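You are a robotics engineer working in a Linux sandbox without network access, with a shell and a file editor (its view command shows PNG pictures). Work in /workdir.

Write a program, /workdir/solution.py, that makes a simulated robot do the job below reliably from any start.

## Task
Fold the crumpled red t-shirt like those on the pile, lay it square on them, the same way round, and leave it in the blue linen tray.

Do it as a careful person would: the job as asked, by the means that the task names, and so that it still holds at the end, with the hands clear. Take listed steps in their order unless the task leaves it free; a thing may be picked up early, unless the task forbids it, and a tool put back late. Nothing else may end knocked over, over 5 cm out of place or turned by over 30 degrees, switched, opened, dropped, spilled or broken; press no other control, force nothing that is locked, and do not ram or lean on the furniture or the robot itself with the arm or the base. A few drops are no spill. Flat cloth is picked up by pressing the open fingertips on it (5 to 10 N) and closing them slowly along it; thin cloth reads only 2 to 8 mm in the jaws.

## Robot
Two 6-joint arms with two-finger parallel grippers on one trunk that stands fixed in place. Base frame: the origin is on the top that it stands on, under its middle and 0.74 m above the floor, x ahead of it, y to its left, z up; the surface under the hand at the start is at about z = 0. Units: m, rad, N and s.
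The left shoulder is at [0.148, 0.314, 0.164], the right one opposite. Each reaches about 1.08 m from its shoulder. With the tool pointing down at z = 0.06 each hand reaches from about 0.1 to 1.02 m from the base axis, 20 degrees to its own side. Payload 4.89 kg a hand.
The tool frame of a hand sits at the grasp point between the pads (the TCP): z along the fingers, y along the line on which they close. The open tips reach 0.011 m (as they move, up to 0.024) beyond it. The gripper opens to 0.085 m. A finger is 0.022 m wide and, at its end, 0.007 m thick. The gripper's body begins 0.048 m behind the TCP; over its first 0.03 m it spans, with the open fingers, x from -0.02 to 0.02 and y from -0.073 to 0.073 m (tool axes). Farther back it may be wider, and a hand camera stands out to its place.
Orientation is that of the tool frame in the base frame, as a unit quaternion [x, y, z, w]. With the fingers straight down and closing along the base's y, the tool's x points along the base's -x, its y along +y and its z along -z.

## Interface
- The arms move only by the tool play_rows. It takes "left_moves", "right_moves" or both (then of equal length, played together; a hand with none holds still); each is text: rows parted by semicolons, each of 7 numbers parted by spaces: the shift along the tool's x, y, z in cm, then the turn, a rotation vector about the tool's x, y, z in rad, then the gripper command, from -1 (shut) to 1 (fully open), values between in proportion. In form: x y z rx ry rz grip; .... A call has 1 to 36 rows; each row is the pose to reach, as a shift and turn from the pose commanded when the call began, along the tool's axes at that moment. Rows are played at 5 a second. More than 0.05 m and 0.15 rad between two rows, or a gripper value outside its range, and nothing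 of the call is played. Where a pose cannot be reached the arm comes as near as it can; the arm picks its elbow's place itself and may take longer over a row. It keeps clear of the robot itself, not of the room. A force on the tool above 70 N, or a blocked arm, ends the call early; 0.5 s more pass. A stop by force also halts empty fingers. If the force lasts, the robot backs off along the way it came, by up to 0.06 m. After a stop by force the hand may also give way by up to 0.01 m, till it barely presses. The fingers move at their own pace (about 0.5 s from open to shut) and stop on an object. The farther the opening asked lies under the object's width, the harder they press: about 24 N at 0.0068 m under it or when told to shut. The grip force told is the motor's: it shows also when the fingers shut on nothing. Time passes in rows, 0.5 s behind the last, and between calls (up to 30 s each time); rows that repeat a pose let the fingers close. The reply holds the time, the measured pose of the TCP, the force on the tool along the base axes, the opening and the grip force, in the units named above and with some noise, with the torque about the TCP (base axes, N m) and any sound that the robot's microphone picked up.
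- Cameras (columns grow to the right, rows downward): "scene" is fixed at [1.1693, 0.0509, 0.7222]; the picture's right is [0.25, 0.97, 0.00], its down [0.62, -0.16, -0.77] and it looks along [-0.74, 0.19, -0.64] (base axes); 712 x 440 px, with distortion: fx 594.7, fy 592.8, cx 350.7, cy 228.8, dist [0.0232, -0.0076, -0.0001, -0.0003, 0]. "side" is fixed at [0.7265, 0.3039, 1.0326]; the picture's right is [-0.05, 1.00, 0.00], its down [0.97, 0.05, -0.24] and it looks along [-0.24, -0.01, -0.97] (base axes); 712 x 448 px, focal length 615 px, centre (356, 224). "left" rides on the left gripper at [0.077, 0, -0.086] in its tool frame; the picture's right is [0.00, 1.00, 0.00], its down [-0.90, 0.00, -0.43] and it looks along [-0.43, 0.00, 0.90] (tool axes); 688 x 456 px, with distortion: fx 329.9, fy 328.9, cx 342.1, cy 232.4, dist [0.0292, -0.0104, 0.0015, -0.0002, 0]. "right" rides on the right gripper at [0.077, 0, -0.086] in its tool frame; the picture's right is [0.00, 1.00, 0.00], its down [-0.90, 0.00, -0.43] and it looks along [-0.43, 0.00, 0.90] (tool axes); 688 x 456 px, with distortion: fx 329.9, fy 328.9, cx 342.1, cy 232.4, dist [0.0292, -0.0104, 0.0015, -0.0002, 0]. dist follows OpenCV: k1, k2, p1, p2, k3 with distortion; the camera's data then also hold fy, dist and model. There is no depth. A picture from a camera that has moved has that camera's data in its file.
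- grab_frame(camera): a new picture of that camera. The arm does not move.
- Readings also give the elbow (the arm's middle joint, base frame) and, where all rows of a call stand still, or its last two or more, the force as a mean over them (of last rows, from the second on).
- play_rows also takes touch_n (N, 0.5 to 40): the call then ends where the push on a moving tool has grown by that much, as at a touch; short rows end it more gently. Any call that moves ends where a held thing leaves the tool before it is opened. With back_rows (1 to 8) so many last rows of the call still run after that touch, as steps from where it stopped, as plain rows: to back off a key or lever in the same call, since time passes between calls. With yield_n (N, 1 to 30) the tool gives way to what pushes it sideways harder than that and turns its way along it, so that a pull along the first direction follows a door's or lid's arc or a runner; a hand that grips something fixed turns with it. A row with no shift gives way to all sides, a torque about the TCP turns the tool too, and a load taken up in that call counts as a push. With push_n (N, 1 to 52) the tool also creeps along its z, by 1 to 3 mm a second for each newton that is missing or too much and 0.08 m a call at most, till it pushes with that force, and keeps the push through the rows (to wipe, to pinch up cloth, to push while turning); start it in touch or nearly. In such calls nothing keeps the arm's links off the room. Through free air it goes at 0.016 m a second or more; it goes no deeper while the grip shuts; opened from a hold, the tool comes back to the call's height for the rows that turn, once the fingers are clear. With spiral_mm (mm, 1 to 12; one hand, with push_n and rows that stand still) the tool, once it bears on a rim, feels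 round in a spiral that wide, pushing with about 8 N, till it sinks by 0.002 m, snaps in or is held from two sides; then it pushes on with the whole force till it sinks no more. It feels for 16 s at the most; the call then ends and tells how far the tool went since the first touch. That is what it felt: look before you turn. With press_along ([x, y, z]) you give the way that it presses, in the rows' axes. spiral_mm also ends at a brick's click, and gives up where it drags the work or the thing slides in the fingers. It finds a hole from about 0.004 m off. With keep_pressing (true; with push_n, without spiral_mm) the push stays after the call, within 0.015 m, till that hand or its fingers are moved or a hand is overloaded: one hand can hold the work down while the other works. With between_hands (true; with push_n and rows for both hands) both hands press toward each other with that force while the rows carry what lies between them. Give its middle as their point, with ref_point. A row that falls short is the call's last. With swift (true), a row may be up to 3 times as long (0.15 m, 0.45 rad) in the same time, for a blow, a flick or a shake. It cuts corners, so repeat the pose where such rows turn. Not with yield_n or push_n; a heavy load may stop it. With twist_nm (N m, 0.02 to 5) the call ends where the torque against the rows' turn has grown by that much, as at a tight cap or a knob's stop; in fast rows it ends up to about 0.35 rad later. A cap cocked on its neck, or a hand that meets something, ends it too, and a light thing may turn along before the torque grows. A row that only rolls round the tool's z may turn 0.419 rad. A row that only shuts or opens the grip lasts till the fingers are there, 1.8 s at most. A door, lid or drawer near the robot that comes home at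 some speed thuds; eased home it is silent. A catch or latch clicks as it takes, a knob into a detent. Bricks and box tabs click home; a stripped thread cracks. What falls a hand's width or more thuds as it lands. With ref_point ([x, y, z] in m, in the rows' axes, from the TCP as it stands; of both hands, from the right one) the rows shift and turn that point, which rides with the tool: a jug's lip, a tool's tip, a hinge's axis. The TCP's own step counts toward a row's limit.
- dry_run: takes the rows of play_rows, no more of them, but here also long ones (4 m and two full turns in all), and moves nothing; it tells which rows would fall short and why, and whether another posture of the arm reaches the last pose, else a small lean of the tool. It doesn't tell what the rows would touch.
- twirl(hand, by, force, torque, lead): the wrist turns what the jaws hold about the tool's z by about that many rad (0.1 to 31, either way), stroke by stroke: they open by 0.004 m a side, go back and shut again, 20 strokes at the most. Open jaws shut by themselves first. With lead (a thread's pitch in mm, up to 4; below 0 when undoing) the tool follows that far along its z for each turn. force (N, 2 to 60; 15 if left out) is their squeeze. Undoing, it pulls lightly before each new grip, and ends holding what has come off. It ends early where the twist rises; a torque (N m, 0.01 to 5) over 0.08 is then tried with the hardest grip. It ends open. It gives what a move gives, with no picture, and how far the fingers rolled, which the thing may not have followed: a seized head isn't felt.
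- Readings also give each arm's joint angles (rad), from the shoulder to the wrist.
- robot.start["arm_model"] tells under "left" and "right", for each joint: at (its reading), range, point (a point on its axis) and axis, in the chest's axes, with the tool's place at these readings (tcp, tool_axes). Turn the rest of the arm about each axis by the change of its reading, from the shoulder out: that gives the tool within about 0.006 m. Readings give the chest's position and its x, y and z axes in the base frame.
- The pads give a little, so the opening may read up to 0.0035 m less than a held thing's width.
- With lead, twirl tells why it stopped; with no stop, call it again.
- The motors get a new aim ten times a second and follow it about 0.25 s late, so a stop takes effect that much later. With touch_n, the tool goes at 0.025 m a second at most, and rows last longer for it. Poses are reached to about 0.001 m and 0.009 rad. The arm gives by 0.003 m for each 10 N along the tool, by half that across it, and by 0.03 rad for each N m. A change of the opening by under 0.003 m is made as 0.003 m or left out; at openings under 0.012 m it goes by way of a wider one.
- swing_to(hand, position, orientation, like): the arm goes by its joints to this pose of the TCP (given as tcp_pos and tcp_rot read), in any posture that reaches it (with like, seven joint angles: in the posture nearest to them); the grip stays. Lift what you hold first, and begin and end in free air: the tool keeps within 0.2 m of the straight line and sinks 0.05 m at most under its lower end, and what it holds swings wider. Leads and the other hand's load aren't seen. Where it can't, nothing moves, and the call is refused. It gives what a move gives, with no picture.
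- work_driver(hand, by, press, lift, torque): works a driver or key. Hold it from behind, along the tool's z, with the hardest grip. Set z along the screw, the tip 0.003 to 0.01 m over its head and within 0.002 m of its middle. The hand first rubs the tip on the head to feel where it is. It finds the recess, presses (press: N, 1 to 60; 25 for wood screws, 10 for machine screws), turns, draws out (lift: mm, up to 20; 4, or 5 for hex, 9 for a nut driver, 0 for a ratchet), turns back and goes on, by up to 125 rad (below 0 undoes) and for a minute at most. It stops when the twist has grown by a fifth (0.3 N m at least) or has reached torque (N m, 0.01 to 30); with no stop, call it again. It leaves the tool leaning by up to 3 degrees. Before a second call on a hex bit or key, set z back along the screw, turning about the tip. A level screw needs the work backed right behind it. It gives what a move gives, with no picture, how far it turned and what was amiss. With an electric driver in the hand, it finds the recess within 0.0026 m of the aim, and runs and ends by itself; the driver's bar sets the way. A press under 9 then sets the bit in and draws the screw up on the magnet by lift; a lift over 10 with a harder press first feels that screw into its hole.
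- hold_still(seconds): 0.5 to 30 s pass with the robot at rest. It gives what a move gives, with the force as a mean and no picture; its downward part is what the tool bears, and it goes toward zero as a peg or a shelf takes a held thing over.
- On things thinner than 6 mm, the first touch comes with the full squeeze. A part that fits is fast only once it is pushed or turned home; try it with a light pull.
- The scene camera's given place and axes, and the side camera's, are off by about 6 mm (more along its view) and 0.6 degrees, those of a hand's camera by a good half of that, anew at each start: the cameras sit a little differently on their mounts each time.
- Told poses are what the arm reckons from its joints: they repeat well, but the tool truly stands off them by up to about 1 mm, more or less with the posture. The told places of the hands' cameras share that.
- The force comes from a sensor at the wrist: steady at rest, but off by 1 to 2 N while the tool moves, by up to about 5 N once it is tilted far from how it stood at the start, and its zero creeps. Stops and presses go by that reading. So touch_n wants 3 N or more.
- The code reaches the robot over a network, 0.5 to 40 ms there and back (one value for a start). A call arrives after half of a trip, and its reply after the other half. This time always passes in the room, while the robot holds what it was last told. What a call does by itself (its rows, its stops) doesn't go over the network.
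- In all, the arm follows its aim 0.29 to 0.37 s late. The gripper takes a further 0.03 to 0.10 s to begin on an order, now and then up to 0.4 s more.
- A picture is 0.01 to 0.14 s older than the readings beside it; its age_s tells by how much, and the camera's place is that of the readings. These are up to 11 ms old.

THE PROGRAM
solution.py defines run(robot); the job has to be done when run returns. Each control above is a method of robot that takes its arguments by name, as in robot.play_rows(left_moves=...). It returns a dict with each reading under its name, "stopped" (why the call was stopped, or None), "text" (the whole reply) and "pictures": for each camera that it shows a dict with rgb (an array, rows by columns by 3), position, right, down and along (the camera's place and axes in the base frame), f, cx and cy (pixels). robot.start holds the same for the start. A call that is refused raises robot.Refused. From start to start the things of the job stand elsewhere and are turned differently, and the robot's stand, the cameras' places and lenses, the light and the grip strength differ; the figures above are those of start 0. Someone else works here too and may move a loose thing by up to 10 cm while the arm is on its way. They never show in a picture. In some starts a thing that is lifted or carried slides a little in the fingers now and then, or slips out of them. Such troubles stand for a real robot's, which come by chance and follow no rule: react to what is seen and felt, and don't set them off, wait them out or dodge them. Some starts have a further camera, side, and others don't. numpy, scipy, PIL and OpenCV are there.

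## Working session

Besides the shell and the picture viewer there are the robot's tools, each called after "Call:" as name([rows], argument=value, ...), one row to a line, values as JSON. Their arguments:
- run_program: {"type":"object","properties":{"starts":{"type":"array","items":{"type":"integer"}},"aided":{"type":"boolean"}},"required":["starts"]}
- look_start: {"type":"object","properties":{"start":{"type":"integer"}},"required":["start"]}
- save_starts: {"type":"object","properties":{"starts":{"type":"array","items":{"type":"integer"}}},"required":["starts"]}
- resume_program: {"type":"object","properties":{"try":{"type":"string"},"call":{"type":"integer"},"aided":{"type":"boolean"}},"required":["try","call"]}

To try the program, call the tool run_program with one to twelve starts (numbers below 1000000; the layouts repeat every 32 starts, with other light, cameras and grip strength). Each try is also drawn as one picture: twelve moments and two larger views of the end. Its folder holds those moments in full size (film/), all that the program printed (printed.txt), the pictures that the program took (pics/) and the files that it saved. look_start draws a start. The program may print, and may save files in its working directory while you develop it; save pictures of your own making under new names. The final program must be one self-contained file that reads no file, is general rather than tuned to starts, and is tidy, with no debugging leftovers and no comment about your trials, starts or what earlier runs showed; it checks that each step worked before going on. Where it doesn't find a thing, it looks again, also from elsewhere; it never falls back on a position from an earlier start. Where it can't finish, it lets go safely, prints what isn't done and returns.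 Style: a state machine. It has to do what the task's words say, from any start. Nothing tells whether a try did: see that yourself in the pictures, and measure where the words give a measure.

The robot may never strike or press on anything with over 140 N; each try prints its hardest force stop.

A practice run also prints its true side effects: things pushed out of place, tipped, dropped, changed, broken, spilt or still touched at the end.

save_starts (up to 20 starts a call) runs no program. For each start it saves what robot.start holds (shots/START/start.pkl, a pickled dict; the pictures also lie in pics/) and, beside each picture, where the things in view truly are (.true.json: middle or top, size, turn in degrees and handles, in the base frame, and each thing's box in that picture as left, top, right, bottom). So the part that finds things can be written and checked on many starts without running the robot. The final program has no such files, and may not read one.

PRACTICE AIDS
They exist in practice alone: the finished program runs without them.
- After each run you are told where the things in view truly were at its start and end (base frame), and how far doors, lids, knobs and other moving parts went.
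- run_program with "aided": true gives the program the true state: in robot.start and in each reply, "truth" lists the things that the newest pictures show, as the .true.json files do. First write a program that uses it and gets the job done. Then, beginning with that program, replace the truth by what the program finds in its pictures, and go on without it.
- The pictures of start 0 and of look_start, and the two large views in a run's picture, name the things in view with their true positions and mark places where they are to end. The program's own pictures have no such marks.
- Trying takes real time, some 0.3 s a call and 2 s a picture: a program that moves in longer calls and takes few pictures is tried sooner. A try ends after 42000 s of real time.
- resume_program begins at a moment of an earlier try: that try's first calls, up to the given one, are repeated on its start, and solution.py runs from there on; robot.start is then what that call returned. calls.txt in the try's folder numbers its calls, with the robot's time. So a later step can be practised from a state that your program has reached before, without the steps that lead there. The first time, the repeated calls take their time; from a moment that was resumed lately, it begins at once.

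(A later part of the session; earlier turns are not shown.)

```bash
cd /workdir; cat src/b_eyes.py
```

```text
# ---------------------------------------------------------------- seeing

CELL = 0.0025
CORNER = np.array([-0.4, -0.85])
GRID = CORNER + CELL * np.stack(np.meshgrid(np.arange(620), np.arange(760), indexing="ij"), -1).astype(np.float32)
FINGER = np.array([[x, y, z] for x in (-0.017, 0.017)
                   for y, z in [(0.038, 0.016), (0.06, 0.016), (0.03, -0.05), (0.09, -0.025), (0.09, -0.05)]])


def project(picture, points):
    offset = points - np.float32(picture["position"])
    x, y, depth = (offset @ np.float32(picture[axis]) for axis in ("right", "down", "along"))
    x, y = x / np.maximum(depth, 1e-3), y / np.maximum(depth, 1e-3)
    k1, k2, p1, p2, k3 = np.float32(picture.get("dist", [0] * 5))
    r2 = np.minimum(x * x + y * y, 3)
    gain = 1 + r2 * (k1 + r2 * (k2 + r2 * k3))
    x, y = (x * gain + np.clip(2 * p1 * x * y + p2 * (r2 + 2 * x * x), -0.1, 0.1),
            y * gain + np.clip(2 * p2 * x * y + p1 * (r2 + 2 * y * y), -0.1, 0.1))
    return np.stack([picture["f"] * x + picture["cx"], picture.get("fy", picture["f"]) * y + picture["cy"]], -1), depth


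def sample(image, points, blank=0):
    """Values of a map of the table at points."""
    cells = ((np.asarray(points) - CORNER) / CELL).astype(np.float32)
    rows = cells.reshape(-1, cells.shape[-2] if cells.ndim > 1 else 1, 2)
    values = cv2.remap(image.astype(np.float32, copy=False), rows[..., 1], rows[..., 0], cv2.INTER_LINEAR,
                       borderValue=blank)
    return values.reshape(cells.shape[:-1])


def disc(radius):
    size = 2 * round(radius / CELL) + 1
    return cv2.getStructuringElement(cv2.MORPH_ELLIPSE, (size, size))


def morph(mask, operation, radius):
    return cv2.morphologyEx(mask.astype(np.uint8), operation, disc(radius)) > 0


def distance_to(mask):
    return cv2.distanceTransform((~mask).astype(np.uint8), cv2.DIST_L2, 5) * CELL


def signed_distance(outline):
    """A map of how far inside an outline each place is."""
    mask = np.zeros(GRID.shape[:2], np.uint8)
    cv2.fillPoly(mask, [((outline - CORNER) / CELL)[:, ::-1].round().astype(np.int32)], 1)
    return distance_to(mask == 0) - distance_to(mask > 0)


def largest(mask):
    """The largest patch of a mask, with its holes filled."""
    patch = np.zeros(mask.shape, np.uint8)
    rings, _ = cv2.findContours(mask.astype(np.uint8), cv2.RETR_EXTERNAL, cv2.CHAIN_APPROX_NONE)
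    if rings:
        cv2.drawContours(patch, [max(rings, key=cv2.contourArea)], 0, 1, -1)
    return patch > 0


def area(mask):
    return mask.sum() * CELL ** 2


def box(half):
    return np.array([[1, 1], [-1, 1], [-1, -1], [1, -1]]) * half


def inner_points(outline, step):
    """A lattice of points that fills an outline."""
    low, high = outline.min(0), outline.max(0)
    counts = np.ceil((high - low) / step)
    axes = [a + (np.arange(n) + 0.5) / n * (b - a) for a, b, n in zip(low, high, counts)]
    ring = outline.astype(np.float32)
    return np.array([p for p in itertools.product(*axes) if cv2.pointPolygonTest(ring, p, False) > 0])


def rim_points(outline, step):
    """Points all along an outline."""
    return np.vstack([np.linspace(a, b, math.ceil(length(b - a) / step), endpoint=False)
                      for a, b in zip(outline, np.roll(outline, -1, 0))])


def cover_points(outline):
    return np.vstack([inner_points(outline, 0.07), rim_points(outline, 0.05)])


def fit(points, evidence, guesses, blur=0.006):
    """The frame, at or near one of the guesses, in which the points gather the most evidence."""
    coarse, fine = (cv2.GaussianBlur(evidence.astype(np.float32), (0, 0), width / CELL) for width in (0.02, blur))

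    def descend(image, start, reach):
        return minimize(lambda p: -sample(image, Frame(p[:2], p[2]).world(points)).mean(), start, method="Nelder-Mead",
                        options=dict(initial_simplex=start + reach * np.diag([1, 1, 3, 0])[:, :3],
                                     xatol=reach / 30, fatol=1, maxfev=150))

    rough = sorted((descend(coarse, np.r_[g.origin, g.angle], 0.04) for g in guesses), key=lambda r: r.fun)
    best = min((descend(fine, r.x, 0.012) for r in rough[:3]), key=lambda r: r.fun)
    return Frame(best.x[:2], best.x[2])


class View:
    """A hand camera's picture in colours relative to the table's, and the part that the robot leaves clear."""

    def __init__(self, picture, hand, arms):
        self.picture = picture
        rgb = cv2.GaussianBlur(picture["rgb"].astype(np.float32), (0, 0), 0.7)
        clear = np.ones(rgb.shape[:2], np.uint8)
        for arm in HANDS:
            spheres = arm_shape(arm, arms.pose[arm][None])[0][0][:-10 if arm == hand else None]
            pixels, depth = project(picture, spheres)
            for (u, v), z, radius in zip(pixels, depth, RADII):
                if z > 0.07:
                    stretch = math.hypot(picture["f"], u - picture["cx"], v - picture["cy"])
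                    if stretch < 2.2 * picture["f"]:
                        cv2.circle(clear, (int(u), int(v)), int(stretch * (radius + 0.012) / z), 0, -1)
        turn = attitude(arms.pose[hand][None])[0]
        for side in (1, -1):
            corners = arms.point(hand) + turn.apply(FINGER * [1, side, 1] - FINGERTIP * UP)
            cv2.fillConvexPoly(clear, cv2.convexHull(project(picture, corners)[0].astype(np.int32)), 0)
        pixels = rgb[clear > 0][::7]
        low, high = np.percentile(pixels.min(1), [80, 95])
        white = pixels[(pixels.min(1) >= low) & (pixels.min(1) <= high)].mean(0)
        self.layers = np.dstack([rgb / white, clear]).astype(np.float32)

    def from_above(self, height):
        pixels, depth = project(self.picture, np.dstack([GRID, np.full(GRID.shape[:2], height, np.float32)]))
        layers = cv2.remap(self.layers, pixels.astype(np.float32), None, cv2.INTER_LINEAR)
        return layers[..., :3], (layers[..., 3] > 0.99) & (depth > 0.05)


class Plan:
    """What some views show of a level plane, as maps."""

    def __init__(self, views, height):
        shape = GRID.shape[:2]
        self.seen, self.blue, self.yellow, unlike = (np.zeros(shape, bool) for _ in range(4))
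        self.light, self.tone = np.zeros((2, *shape), np.float32)
        for view in views:
            colour, clear = view.from_above(height)
            r, g, b = np.moveaxis(colour, -1, 0)
            self.seen |= clear
            self.blue |= clear & (b - r > 0.35 * b + 0.03) & (b > 1.2 * g)
            yellow = clear & (r - b > 0.4 * r + 0.1) & (g > 0.68 * r)
            self.yellow |= yellow
            unlike |= clear & ~yellow & (r - (g + b) / 2 < 0.22 * r + 0.015)
            self.light = np.maximum(self.light, colour.min(-1) * clear)
            self.tone = np.maximum(self.tone, r * clear)
        self.red = morph(self.seen & ~unlike, cv2.MORPH_OPEN, 0.003)
        self.yellow = morph(self.yellow, cv2.MORPH_OPEN, 0.005)


def find_tray(views, last=None):
    """The tray's frame: blue along its rim, red inside and nothing of either around it."""
    plan = Plan(views, TRAY_RIM)
    rim = plan.blue & (distance_to(plan.red) < 0.04) & (distance_to(plan.light > 0.6) < 0.04)
    patch = largest(morph(rim, cv2.MORPH_DILATE, 0.04)) & rim
    if area(patch) < (0.003 if last is None else 0.0002):
        raise Unseen("the tray is not in sight")
    near = np.minimum(distance_to(patch), distance_to(plan.yellow & (distance_to(patch) < 0.25))) < 0.2
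    if last is not None:
        near |= outside_box(last.local(GRID), TRAY_HALF) < 0.02
    pile = plan.red & near
    evidence = 2.0 * (plan.blue | plan.yellow) + 0.3 * pile - (plan.seen & ~plan.blue & ~pile)
    guesses = [Frame(GRID[mask].mean(0), angle) for mask in (patch, pile, plan.yellow & near) if mask.any()
               for angle in np.arange(4) * PI / 4]
    if last is not None:
        guesses = [last] + [guess for guess in guesses if length(guess.origin - last.origin) < 0.13]
    tray = fit(inner_points(box(TRAY_HALF), 0.008), evidence, guesses, 0.004)
    return tray, sample(plan.seen, tray.world(inner_points(box(TRAY_HALF + 0.02), 0.02))).mean()


def tray_strays(views, room):
    """Whether the tray's rim shows beside the place where it was last seen."""
    beside = np.abs(room.off_tray(GRID) - 0.075) < 0.055
    return area(Plan(views, TRAY_RIM).blue & beside & (room.free(GRID) > 0.01)) > 0.0006


def find_pile(views, tray):
    """The frame of the pile's top shirt, whose x points away from the collar."""
    plan = Plan(views, PILE_TOP)
    top = largest(plan.red & (outside_box(tray.local(GRID), TRAY_HALF) < 0.02))
    points = inner_points(PILE_OUTLINE, 0.006)
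    return fit(points, 2.0 * top - plan.seen, [tray, Frame(tray.origin, tray.angle + PI)], 0.004)


def packet_flaws(views, pile):
    """How the shirt on the pile differs from those under it, each as a share of what is allowed."""
    plan = Plan(views, PILE_TOP + 0.012)
    local = pile.local(GRID)
    outside = outside_box(local, PILE_HALF)
    top = largest(morph(plan.red & (outside < 0.06), cv2.MORPH_OPEN, 0.005))
    mark = plan.yellow & top
    if not 0.6 < area(mark) / PRINT_AREA < 1.4:
        return {"its print is hidden": np.inf}
    along, across = np.abs(local[mark].mean(0) - PILE_PRINT)
    plain = morph(plan.red & ~plan.yellow & (plan.light < 0.4), cv2.MORPH_ERODE, 0.012)
    plain &= signed_distance(pile.world(PILE_OUTLINE)) > 0.035
    furrows = plain & (plan.tone < 0.8 * cv2.morphologyEx(plan.tone, cv2.MORPH_CLOSE, disc(0.01)))
    return {"it sticks out": outside[top].max() / 0.019, "it is rumpled": area(furrows) / 0.00038,
            "it is off the middle": across / 0.026, "it is too far along": along / 0.028}


def find_table(views, tray):
    """The table's frame and half size, from the straight lines where its pale top ends."""
    plan = Plan(views, 0.0)
    light = cv2.GaussianBlur(plan.light, (0, 0), 1.5)
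    slope = np.dstack(np.gradient(light))
    plain = morph(plan.seen & ~plan.red & ~plan.blue, cv2.MORPH_ERODE, 0.012)
    edge = plain & (length(slope) > 0.022) & (light > 0.5) & (outside_box(tray.local(GRID), TRAY_HALF) > 0.005)
    points, outward, weight = GRID[edge], bearing(-slope[edge]), length(slope[edge])
    pale = GRID[largest(morph(light > 0.65, cv2.MORPH_OPEN, 0.02))]
    best = (-1,)
    for angle in tray.angle + np.arange(-0.3, 0.3, 0.01):
        score, limits = 0, []
        for normal in angle + np.arange(4) * PI / 2:
            facing = np.abs(wrap(outward - normal)) < 0.35
            least = max(tray.origin @ unit(normal) + 0.14, *(base[:2] @ unit(normal) + 0.04 for base in BASES.values()))
            votes, bins = np.histogram(points[facing] @ unit(normal), np.arange(least, 1.2, 0.004),
                                       weights=weight[facing])
            votes = np.convolve(votes, [1, 2, 1], "same")
            score += votes.max()
            limits.append(bins[votes.argmax()] + 0.002 if votes.max() > 15 else None)
        best = max(best, (score, angle, limits))
    _, angle, limits = best
    far, left, near, right = (limit or np.percentile(pale @ unit(angle + k * PI / 2), 99.5)
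                              for k, limit in enumerate(limits))
    return Frame([0, 0], angle).moved([(far - near) / 2, (left - right) / 2]), np.array([far + near, left + right]) / 2


def symmetric(half):
    return np.vstack([half, np.flip(half, 0) * [1, -1]])


# The flat shirt: x from the hem toward the collar, y to the left of that.
HALF_OUTLINE = np.array([(0, 0.233), (0.406, 0.24), (0.387, 0.292), (0.503, 0.375), (0.603, 0.208), (0.65, 0.075),
                         (0.632, 0.03)])
OUTLINE = symmetric(HALF_OUTLINE)
COVER = cover_points(OUTLINE)
INSIDE = signed_distance(OUTLINE)
SHIRT_LENGTH, SHOULDER, SIDE_FOLD = OUTLINE[:, 0].max(), 0.63, 0.122
PILE_OUTLINE = symmetric(np.array([PILE_HALF, (-0.15, 0.143), (-0.186, 0.073), (-0.172, 0.03)]))
# The points to take the shirt by, by kind and side: the place and the way that it faces.
CORNERS = {(kind, side): (place * np.array([1, side]), side * way) for side in (1, -1) for kind, place, way in
           [("hem", HALF_OUTLINE[0], 0.75 * PI), ("sleeve", HALF_OUTLINE[3], 0.435 * PI),
            ("shoulder", (0.585, 0.238), 0.54)]}
BODY_RIM = np.array([(x, y) for x, y in rim_points(OUTLINE, 0.05) if x < 0.37 or abs(y) < 0.17])
PRINT, PILE_PRINT, PRINT_AREA = np.array([0.465, 0.0]), np.array([0.012, 0.0]), 0.0028
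COLLAR = np.array([0.636, 0.0])
INSET = 0.02
HOLDS = [place - INSET * unit(bearing(place - COVER.mean(0))) for place in rim_points(OUTLINE, 0.035)]


def folded_outline(side, hem):
    """The outline with one side folded in, from the collar to a line across the body."""
    rest = OUTLINE[5:] * [1, side]
    rest[-1, 0] = hem
    return np.vstack([[(hem, side * SIDE_FOLD), (SHOULDER, side * SIDE_FOLD)], rest])


def fallen(outline, side):
    """An outline whose sleeve on one side has fallen over."""
    return outline[side * outline[:, 1] < 0.25]


def grasp_place(corner):
    place, way = CORNERS[corner]
    return place - INSET * unit(way)


class Cloth:
    """The loose shirt as it lies on the table."""

    def __init__(self, views, room):
        plan = Plan(views, 0.006)
        self.bare = (room.on_table(GRID) > 0.005) & (room.off_tray(GRID) > 0.01)
        self.known = plan.seen & self.bare
        red = morph(plan.red & (room.on_table(GRID) > -0.02) & (room.off_tray(GRID) > 0.01), cv2.MORPH_CLOSE, 0.003)
        self.mask = largest(red)
        self.area = area(self.mask)
        if self.area < 0.004:
            raise Unseen("the shirt is not in sight")
        self.print = plan.yellow & self.mask
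        self.face_up = area(self.print) > 0.001
        self.pale = GRID[morph(self.mask, cv2.MORPH_ERODE, 0.04) & ~plan.red & (plan.light > 0.45)]
        self.centre = GRID[self.mask].mean(0)
        self.clear = self.known & ~self.mask
        self.hidden = area(morph(self.mask, cv2.MORPH_DILATE, 0.01) & self.bare & ~plan.seen)
        rim = self.mask & ~morph(self.mask, cv2.MORPH_ERODE, CELL) & (distance_to(self.clear) < 0.006)
        self.rim = GRID[rim].astype(float)
        self.evidence = 1.0 * self.mask - self.clear

    def match(self, outlines, angles):
        """The frame in which one of some outlines covers the cloth best, and their intersection over union."""
        found = []
        for outline in outlines:
            points = inner_points(outline, 0.01)
            middle = points.mean(0)
            frame = fit(points - middle, self.evidence, [Frame(self.centre, angle) for angle in angles]).moved(-middle)
            size = cv2.contourArea(outline.astype(np.float32))
            both, bare = (sample(mask, frame.world(points)).mean() * size for mask in (self.mask, self.clear))
            found.append((frame, both / (area(self.mask & self.known) + bare)))
        return max(found, key=lambda pair: pair[1])

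    def align(self, frame, points):
        """The frame near a given one that puts collar and sides on the cloth's rim, and how far off points are."""
        distance = np.abs(distance_to(self.mask) - distance_to(~self.mask))
        evidence = np.exp(-distance / 0.015) * self.known
        frame = fit(BODY_RIM[BODY_RIM[:, 0] > 0.1] - PRINT, evidence, [frame.moved(PRINT)], CELL).moved(-PRINT)
        places = frame.world(points)
        return frame, np.where(sample(self.known, places) > 0.5, sample(distance, places), np.nan)

    def doubled(self, ends):
        """Fits a shirt that is doubled along a line near the ends that it was held by.

        Returns the intersection over union, that line's frame on the flat shirt and on the table, and
        how much of each layer is gathered in pleats along it.
        """
        line = Frame(ends.mean(0), bearing(ends[1] - ends[0]))
        line = Frame(line.origin, line.angle + PI * (line.local(self.centre)[1] < 0))
        points = GRID[::5, ::5][(self.mask | self.clear & (distance_to(self.mask) < 0.2))[::5, ::5]]
        mask = sample(self.mask, points) > 0.5

        def frames(held, change):
            return (Frame(held.world([0, change[0]]), held.angle + change[1]),
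                    Frame(line.world(change[2:4]), line.angle + change[4]), abs(change[5]))

        def misfit(change, held):
            held, fold, pleats = frames(held, change)
            local = fold.local(points)
            depth = np.maximum(*(sample(INSIDE, held.world((local + [0, pleats]) * [1, flip]), -1) for flip in (1, -1)))
            cover = np.clip(0.5 + np.minimum(depth, local[:, 1]) / 0.03, 0, 1)
            return (3 * np.sum((change * [1, 0.3, 1, 0.5, 0.3, 0.7]) ** 2)
                    - cover[mask].sum() / (mask.sum() + cover[~mask].sum()))

        start, span = np.array([0, 0, 0, -0.02, 0, 0.05]), min(length(ends[1] - ends[0]), 0.75)
        holds = [Frame((p + q) / 2, bearing(q - p)) for p, q in itertools.permutations(HOLDS, 2)
                 if p[1] > 0 and abs(length(q - p) - span) < 0.035]
        search = dict(initial_simplex=start + np.diag([0.03, 0.08, 0.03, 0.03, 0.08, 0.04, 0])[:, :6], maxfev=170)
        fits = [(minimize(misfit, start, (held,), "Nelder-Mead", options=search), held)
                for held in sorted(holds, key=lambda held: misfit(start, held))[:8]]
        if not fits:
            return 0, None, None, 0
        best, held = min(fits, key=lambda pair: pair[0].fun)
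        return (-best.fun, *frames(held, best.x))

    def as_laid(self, ends, least):
        """Places for the fingers on the corners that lie open, if the shirt is like enough to a doubled one."""
        likeness, held, fold, pleats = self.doubled(ends)
        if likeness < least:
            return {}
        mirror = int(np.sign(held.local(PRINT)[1]))
        grasps = {}
        for (kind, side), (place, way) in CORNERS.items():
            x, y = held.local(place)
            point = fold.world([x, max(abs(y) - pleats, 0)])
            if abs(y) > pleats + 0.05 and sample(INSIDE, held.world([x, -y]), -1) < -0.02:
                grasps[kind, side * mirror] = self.grasp_near(point, fold.angle + np.sign(y) * (way - held.angle), 0.09)
            elif length(ends - point).min() < 0.1:
                end = ends[length(ends - point).argmin()]
                grasps[kind, side * mirror] = self.grasp_near(end, bearing(end - ends.mean(0)), 0.09)
        return grasps

    def grasp_near(self, place, way, radius=0.06):
        """A place for the fingers just inside the cloth's point that sticks out that way near a place."""
        near = self.rim[length(self.rim - place) < radius]
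        if not len(near):
            return None
        tip = near[((near - place) @ unit(way) - 0.25 * length(near - place)).argmax()]
        inward = GRID[self.mask & (length(GRID - tip) < 0.04)].mean(0) - tip
        return tip + INSET * inward / length(inward)

    def corners(self, frame):
        """Places for the fingers on those corners of the flat shirt that lie on the bare table."""
        beyond = distance_to(self.bare)
        return {name: self.grasp_near(frame.world(place), frame.angle + way, 0.12)
                for name, (place, way) in CORNERS.items() if sample(beyond, frame.world(place)) < 0.045}

    def tips(self):
        """Points of the outline with the way that they point, those that stick out the most first."""
        core = morph(self.mask, cv2.MORPH_OPEN, 0.0225)
        height = sample(distance_to(core if core.any() else self.mask) * (distance_to(self.print) > 0.06), self.rim)
        found = []
        for k in np.argsort(-height):
            if all(length(self.rim[k] - place) > 0.06 for place, _ in found):
                inward = GRID[self.mask & (length(GRID - self.rim[k]) < 0.04)].mean(0) - self.rim[k]
                found.append((self.rim[k], bearing(-inward)))
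            if len(found) == 6:
                break
        return found

    def edge(self, frame, start, way):
        """How far a strip of the cloth goes from a point of a frame along a direction of it."""
        along = np.arange(0, 0.5, CELL / 2)
        across = np.array([-way[1], way[0]]) * np.linspace(-0.015, 0.015, 5)[:, None, None]
        inside = sample(self.mask, frame.world(np.add(start, along[:, None] * way + across))) > 0.5
        return np.median(along[inside.argmin(1)])

    def shows_front(self, frame):
        """Whether the print shows, or some of the letters under it."""
        return self.face_up or (length(self.pale - frame.world(PRINT)) < 0.16).sum() * CELL ** 2 > 0.00015

    def collar(self, frame):
        """How far the collar's middle lies beside a frame's x; without bound if the rim does not show it."""
        along, across, half = np.arange(0.5, 0.72, CELL / 2), np.arange(-80, 81) * CELL, 44
        inside = sample(self.mask, frame.world(np.stack(np.meshgrid(along, across), -1))) > 0.5
        tops = np.lib.stride_tricks.sliding_window_view(along[inside.argmin(1)], 2 * half + 1)
        shape = np.interp(np.abs(np.arange(-half, half + 1)) * CELL, *HALF_OUTLINE[:3:-1, ::-1].T)
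        misfit = np.abs(detrend(tops - shape)).mean(1)
        return across[half + misfit.argmin()] if misfit.min() < 0.0065 else np.inf

    def straightened(self, frame, side):
        """The frame, turned about the collar, in which one side of the flat shirt is as far out as it should be."""
        excess = self.edge(frame, (0.3, 0), (0, side)) - HALF_OUTLINE[0, 1]
        return Frame(frame.world(COLLAR), frame.angle - side * math.atan2(excess, COLLAR[0] - 0.3)).moved(-COLLAR)

    def squared(self, frame, side, stations, turn=0.3):
        """The frame, turned from a given one by so much at most, that fits the side's crease and the collar's top."""
        edges = [self.edge(frame, (x, 0), (0, side)) for x in stations]
        slope = np.clip(np.polyfit(stations, edges, 1)[0], -turn, turn)
        width = np.median(edges - slope * np.array(stations))
        frame = Frame(frame.world([0, side * (width - SIDE_FOLD)]), frame.angle + side * math.atan(slope))
        top = 0.55 + max(self.edge(frame, (0.55, y), (1, 0)) for y in (0.08, 0.06, -0.06, -0.08))
        return frame.moved([top - SHIRT_LENGTH, 0])
```

```bash
cd /workdir; cat src/a_arms.py
```

```text
"""Fold the crumpled red t-shirt and lay it square on the pile in the linen tray.

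The shirt is spread by holding it at two corners and drawing it over the table until it lies flat
on its face. One side is folded in and the hem is brought up to the shoulders. Lifted by the folded
side, it is then let down on the pile in a zigzag that tucks the other side under. Every state
begins with a look, and whatever goes wrong leads back to spreading.
"""
import copy
import itertools
import math
import time
from collections import namedtuple
from contextlib import suppress
from functools import partial

import cv2
import numpy as np
from scipy.optimize import minimize
from scipy.signal import detrend
from scipy.spatial.transform import Rotation

PI = math.pi


class Trouble(Exception):
    """A step did not do what it should."""


class Unseen(Trouble):
    """A thing is not in the pictures."""


class NoWay(Trouble):
    """The arms cannot make a move."""


# ---------------------------------------------------------------- plane geometry

def unit(angle):
    return np.stack([np.cos(angle), np.sin(angle)], -1)


def bearing(vector):
    return np.arctan2(vector[..., 1], vector[..., 0])


def length(vector):
    return np.linalg.norm(vector, axis=-1)


def wrap(angle, middle=0.0):
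    return (angle - middle + PI) % (2 * PI) - PI + middle


class Frame:
    """A place and heading on the table, or an array of them."""

    def __init__(self, origin, angle):
        self.origin, self.angle = np.asarray(origin, float), angle
        self.x, self.y = unit(angle), unit(angle + PI / 2)

    def world(self, points):
        points = np.asarray(points, float)
        return self.origin + points[..., :1] * self.x + points[..., 1:2] * self.y

    def local(self, points):
        offset = np.asarray(points, float)[..., :2] - self.origin
        return np.stack([(offset * self.x).sum(-1), (offset * self.y).sum(-1)], -1)

    def moved(self, shift):
        return Frame(self.world(shift), self.angle)


def headed(frame, other):
    """A frame, or the same turned half way round, whichever heads more nearly like another."""
    return Frame(frame.origin, wrap(2 * frame.angle, 2 * other.angle) / 2)


def outside_box(points, half):
    """Signed distance from a box that is centred on the origin."""
    excess = np.abs(points) - half
    return length(np.maximum(excess, 0)) + np.minimum(excess.max(-1), 0)


# ---------------------------------------------------------------- the things of the job

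TRAY_HALF = np.array([0.195, 0.16])
TRAY_RIM = 0.009
PILE_HALF = np.array([0.186, 0.143])
PILE_TOP = 0.043
COUNTER_TOP, CLUTTER_TOP = 0.125, 0.4


def off_robot(points):
    """How far points on the table are from the feet of the robot's mast and arms."""
    return np.min([length(points) - 0.05] + [length(points - base[:2]) - 0.08 for base in BASES.values()], 0)


class Room:
    """What the arms have to keep clear of. The tray's x points away from the collars."""

    def __init__(self, cameras):
        self.cameras = np.array(cameras).reshape(-1, 3)
        self.table = self.table_half = self.tray = None
        self.slack = 0.0

    def for_pushing(self):
        """The same room for a hand that has to touch the tray and come close to the counter."""
        room = copy.copy(self)
        room.tray, room.slack = None, 0.035
        return room

    def on_table(self, points):
        return -outside_box(self.table.local(points), self.table_half)

    def off_tray(self, points):
        return outside_box(self.tray.local(points), TRAY_HALF)

    def off_counter(self, points):
        """How far points are from the table's left edge, where a counter adjoins."""
        return self.table_half[1] - self.table.local(points)[..., 1]

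    def free(self, points):
        """How far points lie inside the bare part of the table."""
        return np.min([self.on_table(points), self.off_tray(points), off_robot(points)], 0)

    def clearance(self, centres, radii):
        x, y, z = np.moveaxis(centres, -1, 0)
        gaps = [z, np.hypot(x + 0.1 * z, y) - 0.045]
        gaps += [length(centres - camera) - 0.07 for camera in self.cameras]
        if self.tray is not None:
            gaps.append(np.hypot(np.maximum(self.off_tray(centres) + 0.012, 0), np.maximum(z - PILE_TOP, 0)))
        if self.table is not None:
            beside = self.off_counter(centres)
            gaps += [np.maximum(beside + self.slack, z - COUNTER_TOP), np.maximum(beside + 0.08, z - CLUTTER_TOP)]
        return np.min(gaps, 0) - radii


# ---------------------------------------------------------------- the arms

HANDS = ("left", "right")
OTHER = {"left": "right", "right": "left"}
BASES = {"left": np.array([0.06, 0.42, 0.164]), "right": np.array([0.06, -0.42, 0.164])}
UP = np.array([0.0, 0.0, 1.0])
DOWN = Rotation.from_quat([0, 1, 0, 0])
FINGERTIP = 0.022
OPEN, WIDE, AJAR, NARROW, SHUT = 1.0, 0.4, 0.0, -0.45, -1.0

# A pose is the fingertips' place, the hand's heading, its lean along and across that, and the grip.
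YAW, PITCH, ROLL, GRIP = 3, 4, 5, 6
ANY_LEAN = np.array([lean for lean in itertools.product(np.arange(-4, 5) * 0.3, repeat=2)
                     if math.hypot(*lean) < 1.3])
BOTH_TIPS_DOWN = np.array([(pitch, 0.0) for pitch in np.arange(-5, 6) * 0.2])

# An aim that rests has its lowest fingertip at the point's height, however the hand leans; a square one is not twisted.
Aim = namedtuple("Aim", "point yaw grip leans rests square", defaults=[ANY_LEAN, False, False])
Step = namedtuple("Step", "speed aims pause", defaults=[0.0])
Leg = namedtuple("Leg", "poses seconds")

GRIPPER = np.array([[0, 0, -0.07], [0, 0.045, -0.05], [0, -0.045, -0.05], [0.077, 0, -0.09],
                    [0, 0.02, -0.005], [0, -0.02, -0.005]])
RADII = np.repeat([0.075, 0.06, 0.065, 0.048, 0.046, 0.035, 0.028, 0.016], [2, 6, 2, 10, 6, 1, 3, 2])
MOVING = slice(5, -2)


def attitude(poses):
    zero = np.zeros(len(poses))
    turn = Rotation.from_rotvec(np.c_[zero, zero, poses[:, YAW]])
    return turn * Rotation.from_rotvec(np.c_[poses[:, ROLL], -poses[:, PITCH], zero]) * DOWN


def fingertips(poses):
    """The two outer corners at the end of each finger, for each pose."""
    half = 0.007 + 0.02125 * (poses[:, GRIP] + 1)
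    ahead = np.interp(poses[:, GRIP], [-1, 0, 0.4, 0.65, 1], [0.024, 0.022, 0.0186, 0.0158, 0.011]) - FINGERTIP
    corners = np.stack([np.c_[x + 0 * half, y * half, ahead] for y in (1, -1) for x in (0.011, -0.011)], 1)
    return poses[:, None, :3] + corners @ attitude(poses).as_matrix().transpose(0, 2, 1)


def raised(pose, rises):
    return pose + np.outer(rises, np.eye(7)[2])


def aimed(aim):
    """The poses that serve an aim, one for each of its leans."""
    count = len(aim.leans)
    poses = np.c_[np.tile([*aim.point, aim.yaw], (count, 1)), aim.leans, np.full(count, aim.grip)]
    if aim.rests:
        poses[:, 2] += aim.point[2] - fingertips(poses)[..., 2].min(1)
    return poses


def arm_shape(hand, poses):
    """Centres of the spheres that cover the arm, and its leeway at each of its limits (1 is ample)."""
    axes = attitude(poses).as_matrix()
    along, base, inward = axes[:, :, 2], BASES[hand], 1 if hand == "right" else -1
    tcp = poses[:, :3] - FINGERTIP * along - base
    wrist = tcp - 0.242 * along
    radius = np.maximum(length(wrist[:, :2]), 0.134)
    azimuth = bearing(wrist) - inward * np.arcsin(0.1333 / radius)
    ahead = np.c_[unit(azimuth), 0 * azimuth]
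    normal = np.cross(UP, ahead)
    link = np.cross(along, normal)
    spread = length(link)
    link /= spread[:, None] + 1e-9
    offset = inward * normal
    forearm = wrist - 0.0997 * link - 0.1333 * offset
    span = length(forearm)
    bend = np.arccos(np.clip((span ** 2 - 0.425 ** 2 - 0.3922 ** 2) / (2 * 0.425 * 0.3922), -1, 1))
    lift = (np.arctan2((forearm * ahead).sum(1), forearm[:, 2])
            - np.arctan2(0.3922 * np.sin(bend), 0.425 + 0.3922 * np.cos(bend)))
    elbow = 0.425 * (np.sin(lift)[:, None] * ahead + np.cos(lift)[:, None] * UP)
    roll = wrap(np.arctan2((axes[:, :, 1] * link).sum(1), -(axes[:, :, 0] * link).sum(1)), azimuth - poses[:, YAW])
    links = [(0 * offset - 0.1 * UP, 0 * offset, 2), (0.138 * offset, elbow + 0.138 * offset, 6),
             (elbow + 0.07 * offset, elbow, 2), (0.85 * elbow + 0.15 * forearm, forearm, 7),
             (forearm + 0.045 * offset, forearm + 0.133 * offset, 3), (wrist - 0.05 * link, wrist, 2),
             (wrist + 0.04 * along, wrist + 0.15 * along, 4)]
    centres = [np.linspace(start, end, count, axis=1) for start, end, count in links]
    centres.append(tcp[:, None] + GRIPPER @ axes.transpose(0, 2, 1))
    centres = np.concatenate(centres, 1)
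    itself = length(centres[:, -10:, None] - centres[:, None, :6]) - RADII[-10:, None] - RADII[:6]
    leeway = [(0.808 - span) / 0.04, (span - 0.17) / 0.08, (radius - 0.235) / 0.04, (spread - 0.3) / 0.2,
              (2.9 - np.abs(roll)) / 0.4, (itself.min((1, 2)) - 0.03) / 0.04]
    return centres + base, np.stack(leeway, 1)


def arm_gaps(left, right):
    """The least gap between every one of some shapes of the left arm and of the right one."""
    a, b = (shapes.reshape(-1, 3).astype(np.float32) for shapes in (left, right))
    distance = np.sqrt(np.maximum((a * a).sum(1)[:, None] + (b * b).sum(1) - 2 * a @ b.T, 0))
    distance = distance.reshape(len(left), len(RADII), len(right), len(RADII))
    return ((distance - RADII.astype(np.float32)).min(3) - RADII[:, None]).min(1)


def passable(rows, gap=0.005):
    """Whether the arms reach, and keep a gap between them, at each of some pairs of poses."""
    shapes, leeways = zip(*(arm_shape(hand, rows[:, k]) for k, hand in enumerate(HANDS)))
    return np.diag(arm_gaps(*shapes)).min() > gap and min(leeway[:, 0].min() for leeway in leeways) > -0.15


def strain(leeway):
    return np.where(leeway < 0, np.inf, 2 * np.clip(1 - leeway, 0, 1) ** 2)


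def cheapest(costs, changes):
    """Dynamic programming over a chain of choices; changes holds one matrix for each axis of a cost."""
    totals = [costs[0]]
    for cost, change in zip(costs[1:], changes):
        total = totals[-1]
        for matrix in change:
            total = (total[..., None] + matrix.reshape(len(matrix), *[1] * (total.ndim - 1), -1)).min(0)
        totals.append(total + cost)
    picks = [np.unravel_index(totals[-1].argmin(), totals[-1].shape)]
    for total, change in zip(totals[-2::-1], changes[::-1]):
        total = total + sum(np.ix_(*[matrix[:, k] for matrix, k in zip(change, picks[-1])]))
        picks.append(np.unravel_index(total.argmin(), total.shape))
    return totals[-1].min(), picks[::-1]


class Course:
    """The leans open to one hand along a chain of aims."""

    def __init__(self, hand, aims, room, extra):
        poses = [aimed(aim) for aim in aims]
        stacked = np.vstack(poses)
        shapes, leeway = arm_shape(hand, stacked)
        gap = room.clearance(shapes[:, MOVING], RADII[MOVING]).min(1)
        cost = strain(leeway).sum(1) + 0.3 * strain(gap / 0.015) + 0.5 * length(stacked[:, PITCH:GRIP]) ** 2
        cost[0] = extra
        cuts = np.cumsum([len(p) for p in poses])[:-1]
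        keep = [np.isfinite(c) for c in np.split(cost, cuts)]
        self.cost = np.inf
        if all(k.any() for k in keep):
            self.poses, self.shapes, self.costs = ([part[k] for part, k in zip(np.split(whole, cuts), keep)]
                                                   for whole in (stacked, shapes, cost))
            self.changes = [0.25 * length(a[:, None, PITCH:GRIP] - b[:, PITCH:GRIP]) ** 2
                            / (length(a[0, :3] - b[0, :3]) + 0.003) for a, b in zip(self.poses, self.poses[1:])]
            self.cost = cheapest(self.costs, [[c] for c in self.changes])[0]


class Arms:
    """Plans and plays moves of both hands."""

    def __init__(self, robot, room):
        self.robot, self.room = robot, room
        self.pose, self.holding = {}, set()
        self.read(robot.start)

    def read(self, reply):
        self.reply = reply
        for hand in HANDS:
            turn = Rotation.from_quat(reply[hand + "_tcp_rot"])
            point = np.array(reply[hand + "_tcp_pos"]) + turn.apply(FINGERTIP * UP)
            _, _, z, w = (turn * DOWN.inv()).as_quat()
            last = self.pose.get(hand, [0, 0, 0, bearing(point - BASES[hand]), 0, 0, OPEN])
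            yaw = wrap(2 * math.atan2(z, w), last[YAW])
            roll, pitch, _ = (Rotation.from_rotvec(-yaw * UP) * turn * DOWN.inv()).as_rotvec()
            self.pose[hand] = np.array([*point, yaw, -pitch, roll, last[GRIP]])

    def point(self, hand):
        return self.pose[hand][:3].copy()

    def gap(self, hand):
        return self.reply[hand + "_finger_gap"]

    def lowest(self, hand):
        return fingertips(self.pose[hand][None])[0, :, 2].min()

    def backward(self, hand, distance):
        return attitude(self.pose[hand][None]).apply(-distance * UP)[0]

    def here(self, hand, shift=(0, 0, 0), grip=None):
        pose = self.pose[hand]
        return Aim(pose[:3] + shift, pose[YAW], pose[GRIP] if grip is None else grip, pose[None, PITCH:GRIP])

    def plan(self, *legs, twists=(0.0,), period=PI, loose=(), room=None):
        """Chooses the leans for legs of steps and returns the cost and the legs to follow.

        A hand that holds nothing, or is named as loose, may have one of the twists and any number of
        periods added to its yaws. The others keep the twist that they have toward their first aim.
        """
        steps = [step for leg in legs for step in leg]
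        ends = {}
        for hand in HANDS:
            pose = self.pose[hand]
            ends[hand] = [Aim(pose[:3], pose[YAW], pose[GRIP], pose[None, PITCH:GRIP])]
            for step in steps:
                ends[hand].append(step.aims.get(hand, ends[hand][-1]))
        counts = [max(math.ceil(max(length(np.subtract(aims[k + 1].point, aims[k].point)) / 0.14,
                                    3 if k == 0 else abs(aims[k + 1].yaw - aims[k].yaw) / 0.6, 1))
                      for aims in ends.values()) for k in range(len(steps))]
        bound = self.holding - set(loose)
        options = [self.courses(hand, ends[hand], counts, twists, period, hand in bound, room or self.room)
                   for hand in HANDS]
        best = (np.inf,)
        for left, right in sorted(itertools.product(*options), key=lambda pair: pair[0].cost + pair[1].cost)[:12]:
            if left.cost + right.cost > best[0] - 1:
                break
            costs = [a[:, None] + b + 2 * strain((arm_gaps(p, q) - 0.01) / 0.05) if k else a[:, None] + b
                     for k, (a, b, p, q) in enumerate(zip(left.costs, right.costs, left.shapes, right.shapes))]
            cost, picks = cheapest(costs, list(zip(left.changes, right.changes)))
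            nodes = np.array([[p[i], q[j]] for p, q, (i, j) in zip(left.poses, right.poses, picks)])
            if cost < best[0] and passable((nodes[1:] + nodes[:-1]) / 2):
                best = cost, nodes
        if len(best) == 1:
            raise NoWay("the arms cannot make the move")
        return best[0], self.timed(best[1], legs, counts)

    @staticmethod
    def courses(hand, ends, counts, twists, period, bound, room):
        moved = [aim is not ends[0] for aim in ends]
        if not any(moved):
            turns = [(0.0, 0.0, 0.0)]
        else:
            first = ends[moved.index(True)]
            if bound:
                turns = [(ends[0].yaw - first.yaw, 0.0, 0.0)]
            else:
                middle = bearing(np.asarray(first.point) - BASES[hand])
                turns = [(turn, twist, 2 * abs(twist) + 0.3 * abs(first.yaw + twist + turn - ends[0].yaw))
                         for twist in twists for turn in np.arange(-4, 5) * period
                         if abs(first.yaw + twist + turn - middle) < 3.2]
        found = []
        for turn, twist, extra in turns:
            turned = [aim._replace(yaw=aim.yaw + turn + twist * (not aim.square),
                                   leans=aim.leans * (-1) ** round(turn / PI)) if flag else aim
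                      for aim, flag in zip(ends, moved)]
            chain = turned[:1]
            for a, b, count in zip(turned, turned[1:], counts):
                far = length(np.subtract(a.point, b.point)) > 0.06 or abs(a.yaw - b.yaw) > 0.3
                for share in np.arange(1, count) / count:
                    point, yaw = (np.multiply(p, 1 - share) + np.multiply(q, share) for p, q in zip(a[:2], b[:2]))
                    chain.append(Aim(point, yaw, b.grip, np.vstack([ANY_LEAN] * int(far) + [a.leans[:1], b.leans])))
                chain.append(b)
            found.append(Course(hand, chain, room, extra))
        return [course for course in found if course.cost < np.inf]

    @staticmethod
    def timed(nodes, legs, counts):
        done, counts, result = 0, iter(counts), []
        for leg in legs:
            poses, seconds = [nodes[done]], [0.0]
            for step in leg:
                for _ in range(next(counts)):
                    done += 1
                    change = nodes[done] - poses[-1]
                    turn = length(change[:, YAW:GRIP]).max()
                    seconds.append(max(length(change[:, :3]).max() / step.speed, turn / 1.4, 0.01))
                    poses.append(nodes[done])
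                if step.pause:
                    poses.append(poses[-1])
                    seconds.append(step.pause)
            result.append(Leg(np.array(poses), np.cumsum(seconds)))
        return result

    def follow(self, leg, **options):
        count = math.ceil(leg.seconds[-1] / 0.2)
        times = np.arange(1, count + 1) / count * leg.seconds[-1]
        nodes = np.array([[self.pose[hand] for hand in HANDS], *leg.poses[1:]]).reshape(len(leg.poses), -1)
        rows = np.array([np.interp(times, leg.seconds, column) for column in nodes.T]).T.reshape(count, 2, -1)
        shapes = [arm_shape(hand, rows[:, k])[0] for k, hand in enumerate(HANDS)]
        if np.diag(arm_gaps(*shapes)).min() < -0.005:
            raise NoWay("the arms would meet")
        for first in range(0, count, 36):
            stopped = self.play({hand: rows[first:first + 36, k] for k, hand in enumerate(HANDS)}, **options)
            if stopped:
                return stopped
        if max(length(self.point(hand) - rows[-1, k, :3]) for k, hand in enumerate(HANDS)) > 0.02:
            raise Trouble("an arm fell short")
        return None

    def go(self, *steps, **options):
        self.follow(self.plan(steps, **options)[1][0])

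    def play(self, rows, **options):
        """Plays rows of poses for some hands; returns why a touch ended them, if one did."""
        for hand, poses in rows.items():
            poses = np.vstack([self.pose[hand], poses])
            turns = attitude(poses)
            tcp = poses[:, :3] - turns.apply(FINGERTIP * UP)
            back = turns[0].inv()
            table = np.c_[100 * back.apply(tcp - tcp[0]), (back * turns).as_rotvec(), poses[:, GRIP].clip(-1, 1)]
            options[hand + "_moves"] = "; ".join(" ".join(f"{v:.4f}" for v in row) for row in table[1:])
            if length(np.diff(tcp, axis=0)).max() > 0.049 or (turns[:-1].inv() * turns[1:]).magnitude().max() > 0.145:
                options["swift"] = True
        try:
            reply = self.robot.play_rows(**options)
        except self.robot.Refused as refusal:
            raise NoWay(f"a move was refused: {refusal}") from refusal
        for hand, poses in rows.items():
            self.pose[hand] = poses[-1]
        self.read(reply)
        lost = {hand for hand in self.holding if self.gap(hand) < 0.0012}
        self.holding -= lost
        if lost:
            raise Trouble("the cloth slipped out of the " + " and the ".join(sorted(lost)) + " hand")
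        if reply["stopped"] and ("touch_n" not in options or "limit" in reply["stopped"]):
            raise Trouble(reply["stopped"])
        return reply["stopped"]

    def still(self, hand, grips, rises=0.0):
        """Rows that work a hand's fingers and at most draw it back a little."""
        poses = np.tile(self.pose[hand], (len(grips), 1))
        poses[:, GRIP] = grips
        poses[:, :3] += np.outer(rises, self.backward(hand, 1))
        return poses

    def closing(self, hand, inward, press):
        """Rows that shut a resting hand while its lowest fingertip goes on pressing, and then lift it a little.

        If the way into the cloth is given, the inner finger keeps its place and the outer one sweeps up to it.
        """
        grips = np.r_[np.linspace(self.pose[hand][GRIP], -0.6, 4 + int(self.pose[hand][GRIP] > 0.2) * 2), SHUT, SHUT]
        poses = self.still(hand, grips)
        tips = fingertips(poses)
        if inward is not None:
            inner = tips[:, (tips[0, :, :2] @ inward).argmax()]
            poses[:, :2] += inner[0, :2] - inner[:, :2]
            poses[1:-1, GRIP] = grips[:-2]
        lowest = tips[..., 2].min(1)
        poses[:, 2] += lowest[0] - lowest + np.clip(0.0003 * (self.reply[hand + "_force"][2] - press), -0.002, 0.01)
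        return np.vstack([poses, raised(poses[-1], [0.006, 0.014])])

    def pinch(self, hands, inward=None, press=7):
        """Closes fingers that rest on the cloth; those that catch nothing try again, feeling for the pressure."""
        self.play({hand: self.closing(hand, inward, press) for hand in hands})
        for again in (True, False):
            self.holding |= {hand for hand in hands if self.gap(hand) > 0.0014}
            hands = [hand for hand in hands if hand not in self.holding]
            if not hands:
                return
            if again:
                self.play({hand: self.still(hand, [AJAR] * 4, [0, 0, -0.008, -0.013]) for hand in hands})
                self.play({hand: self.still(hand, [AJAR] * 3 + [SHUT]) for hand in hands}, push_n=7)
        raise Trouble("a pinch caught no cloth")

    def release(self, hands=HANDS):
        """Opens the fingers, and draws those that are low clear."""
        self.holding -= set(hands)
        rises = np.array([0, 0.004, 0.03, 0.07, 0.11])
        self.play({hand: self.still(hand, [AJAR] * 5, rises * (self.point(hand)[2] < 0.2)) for hand in hands})
```

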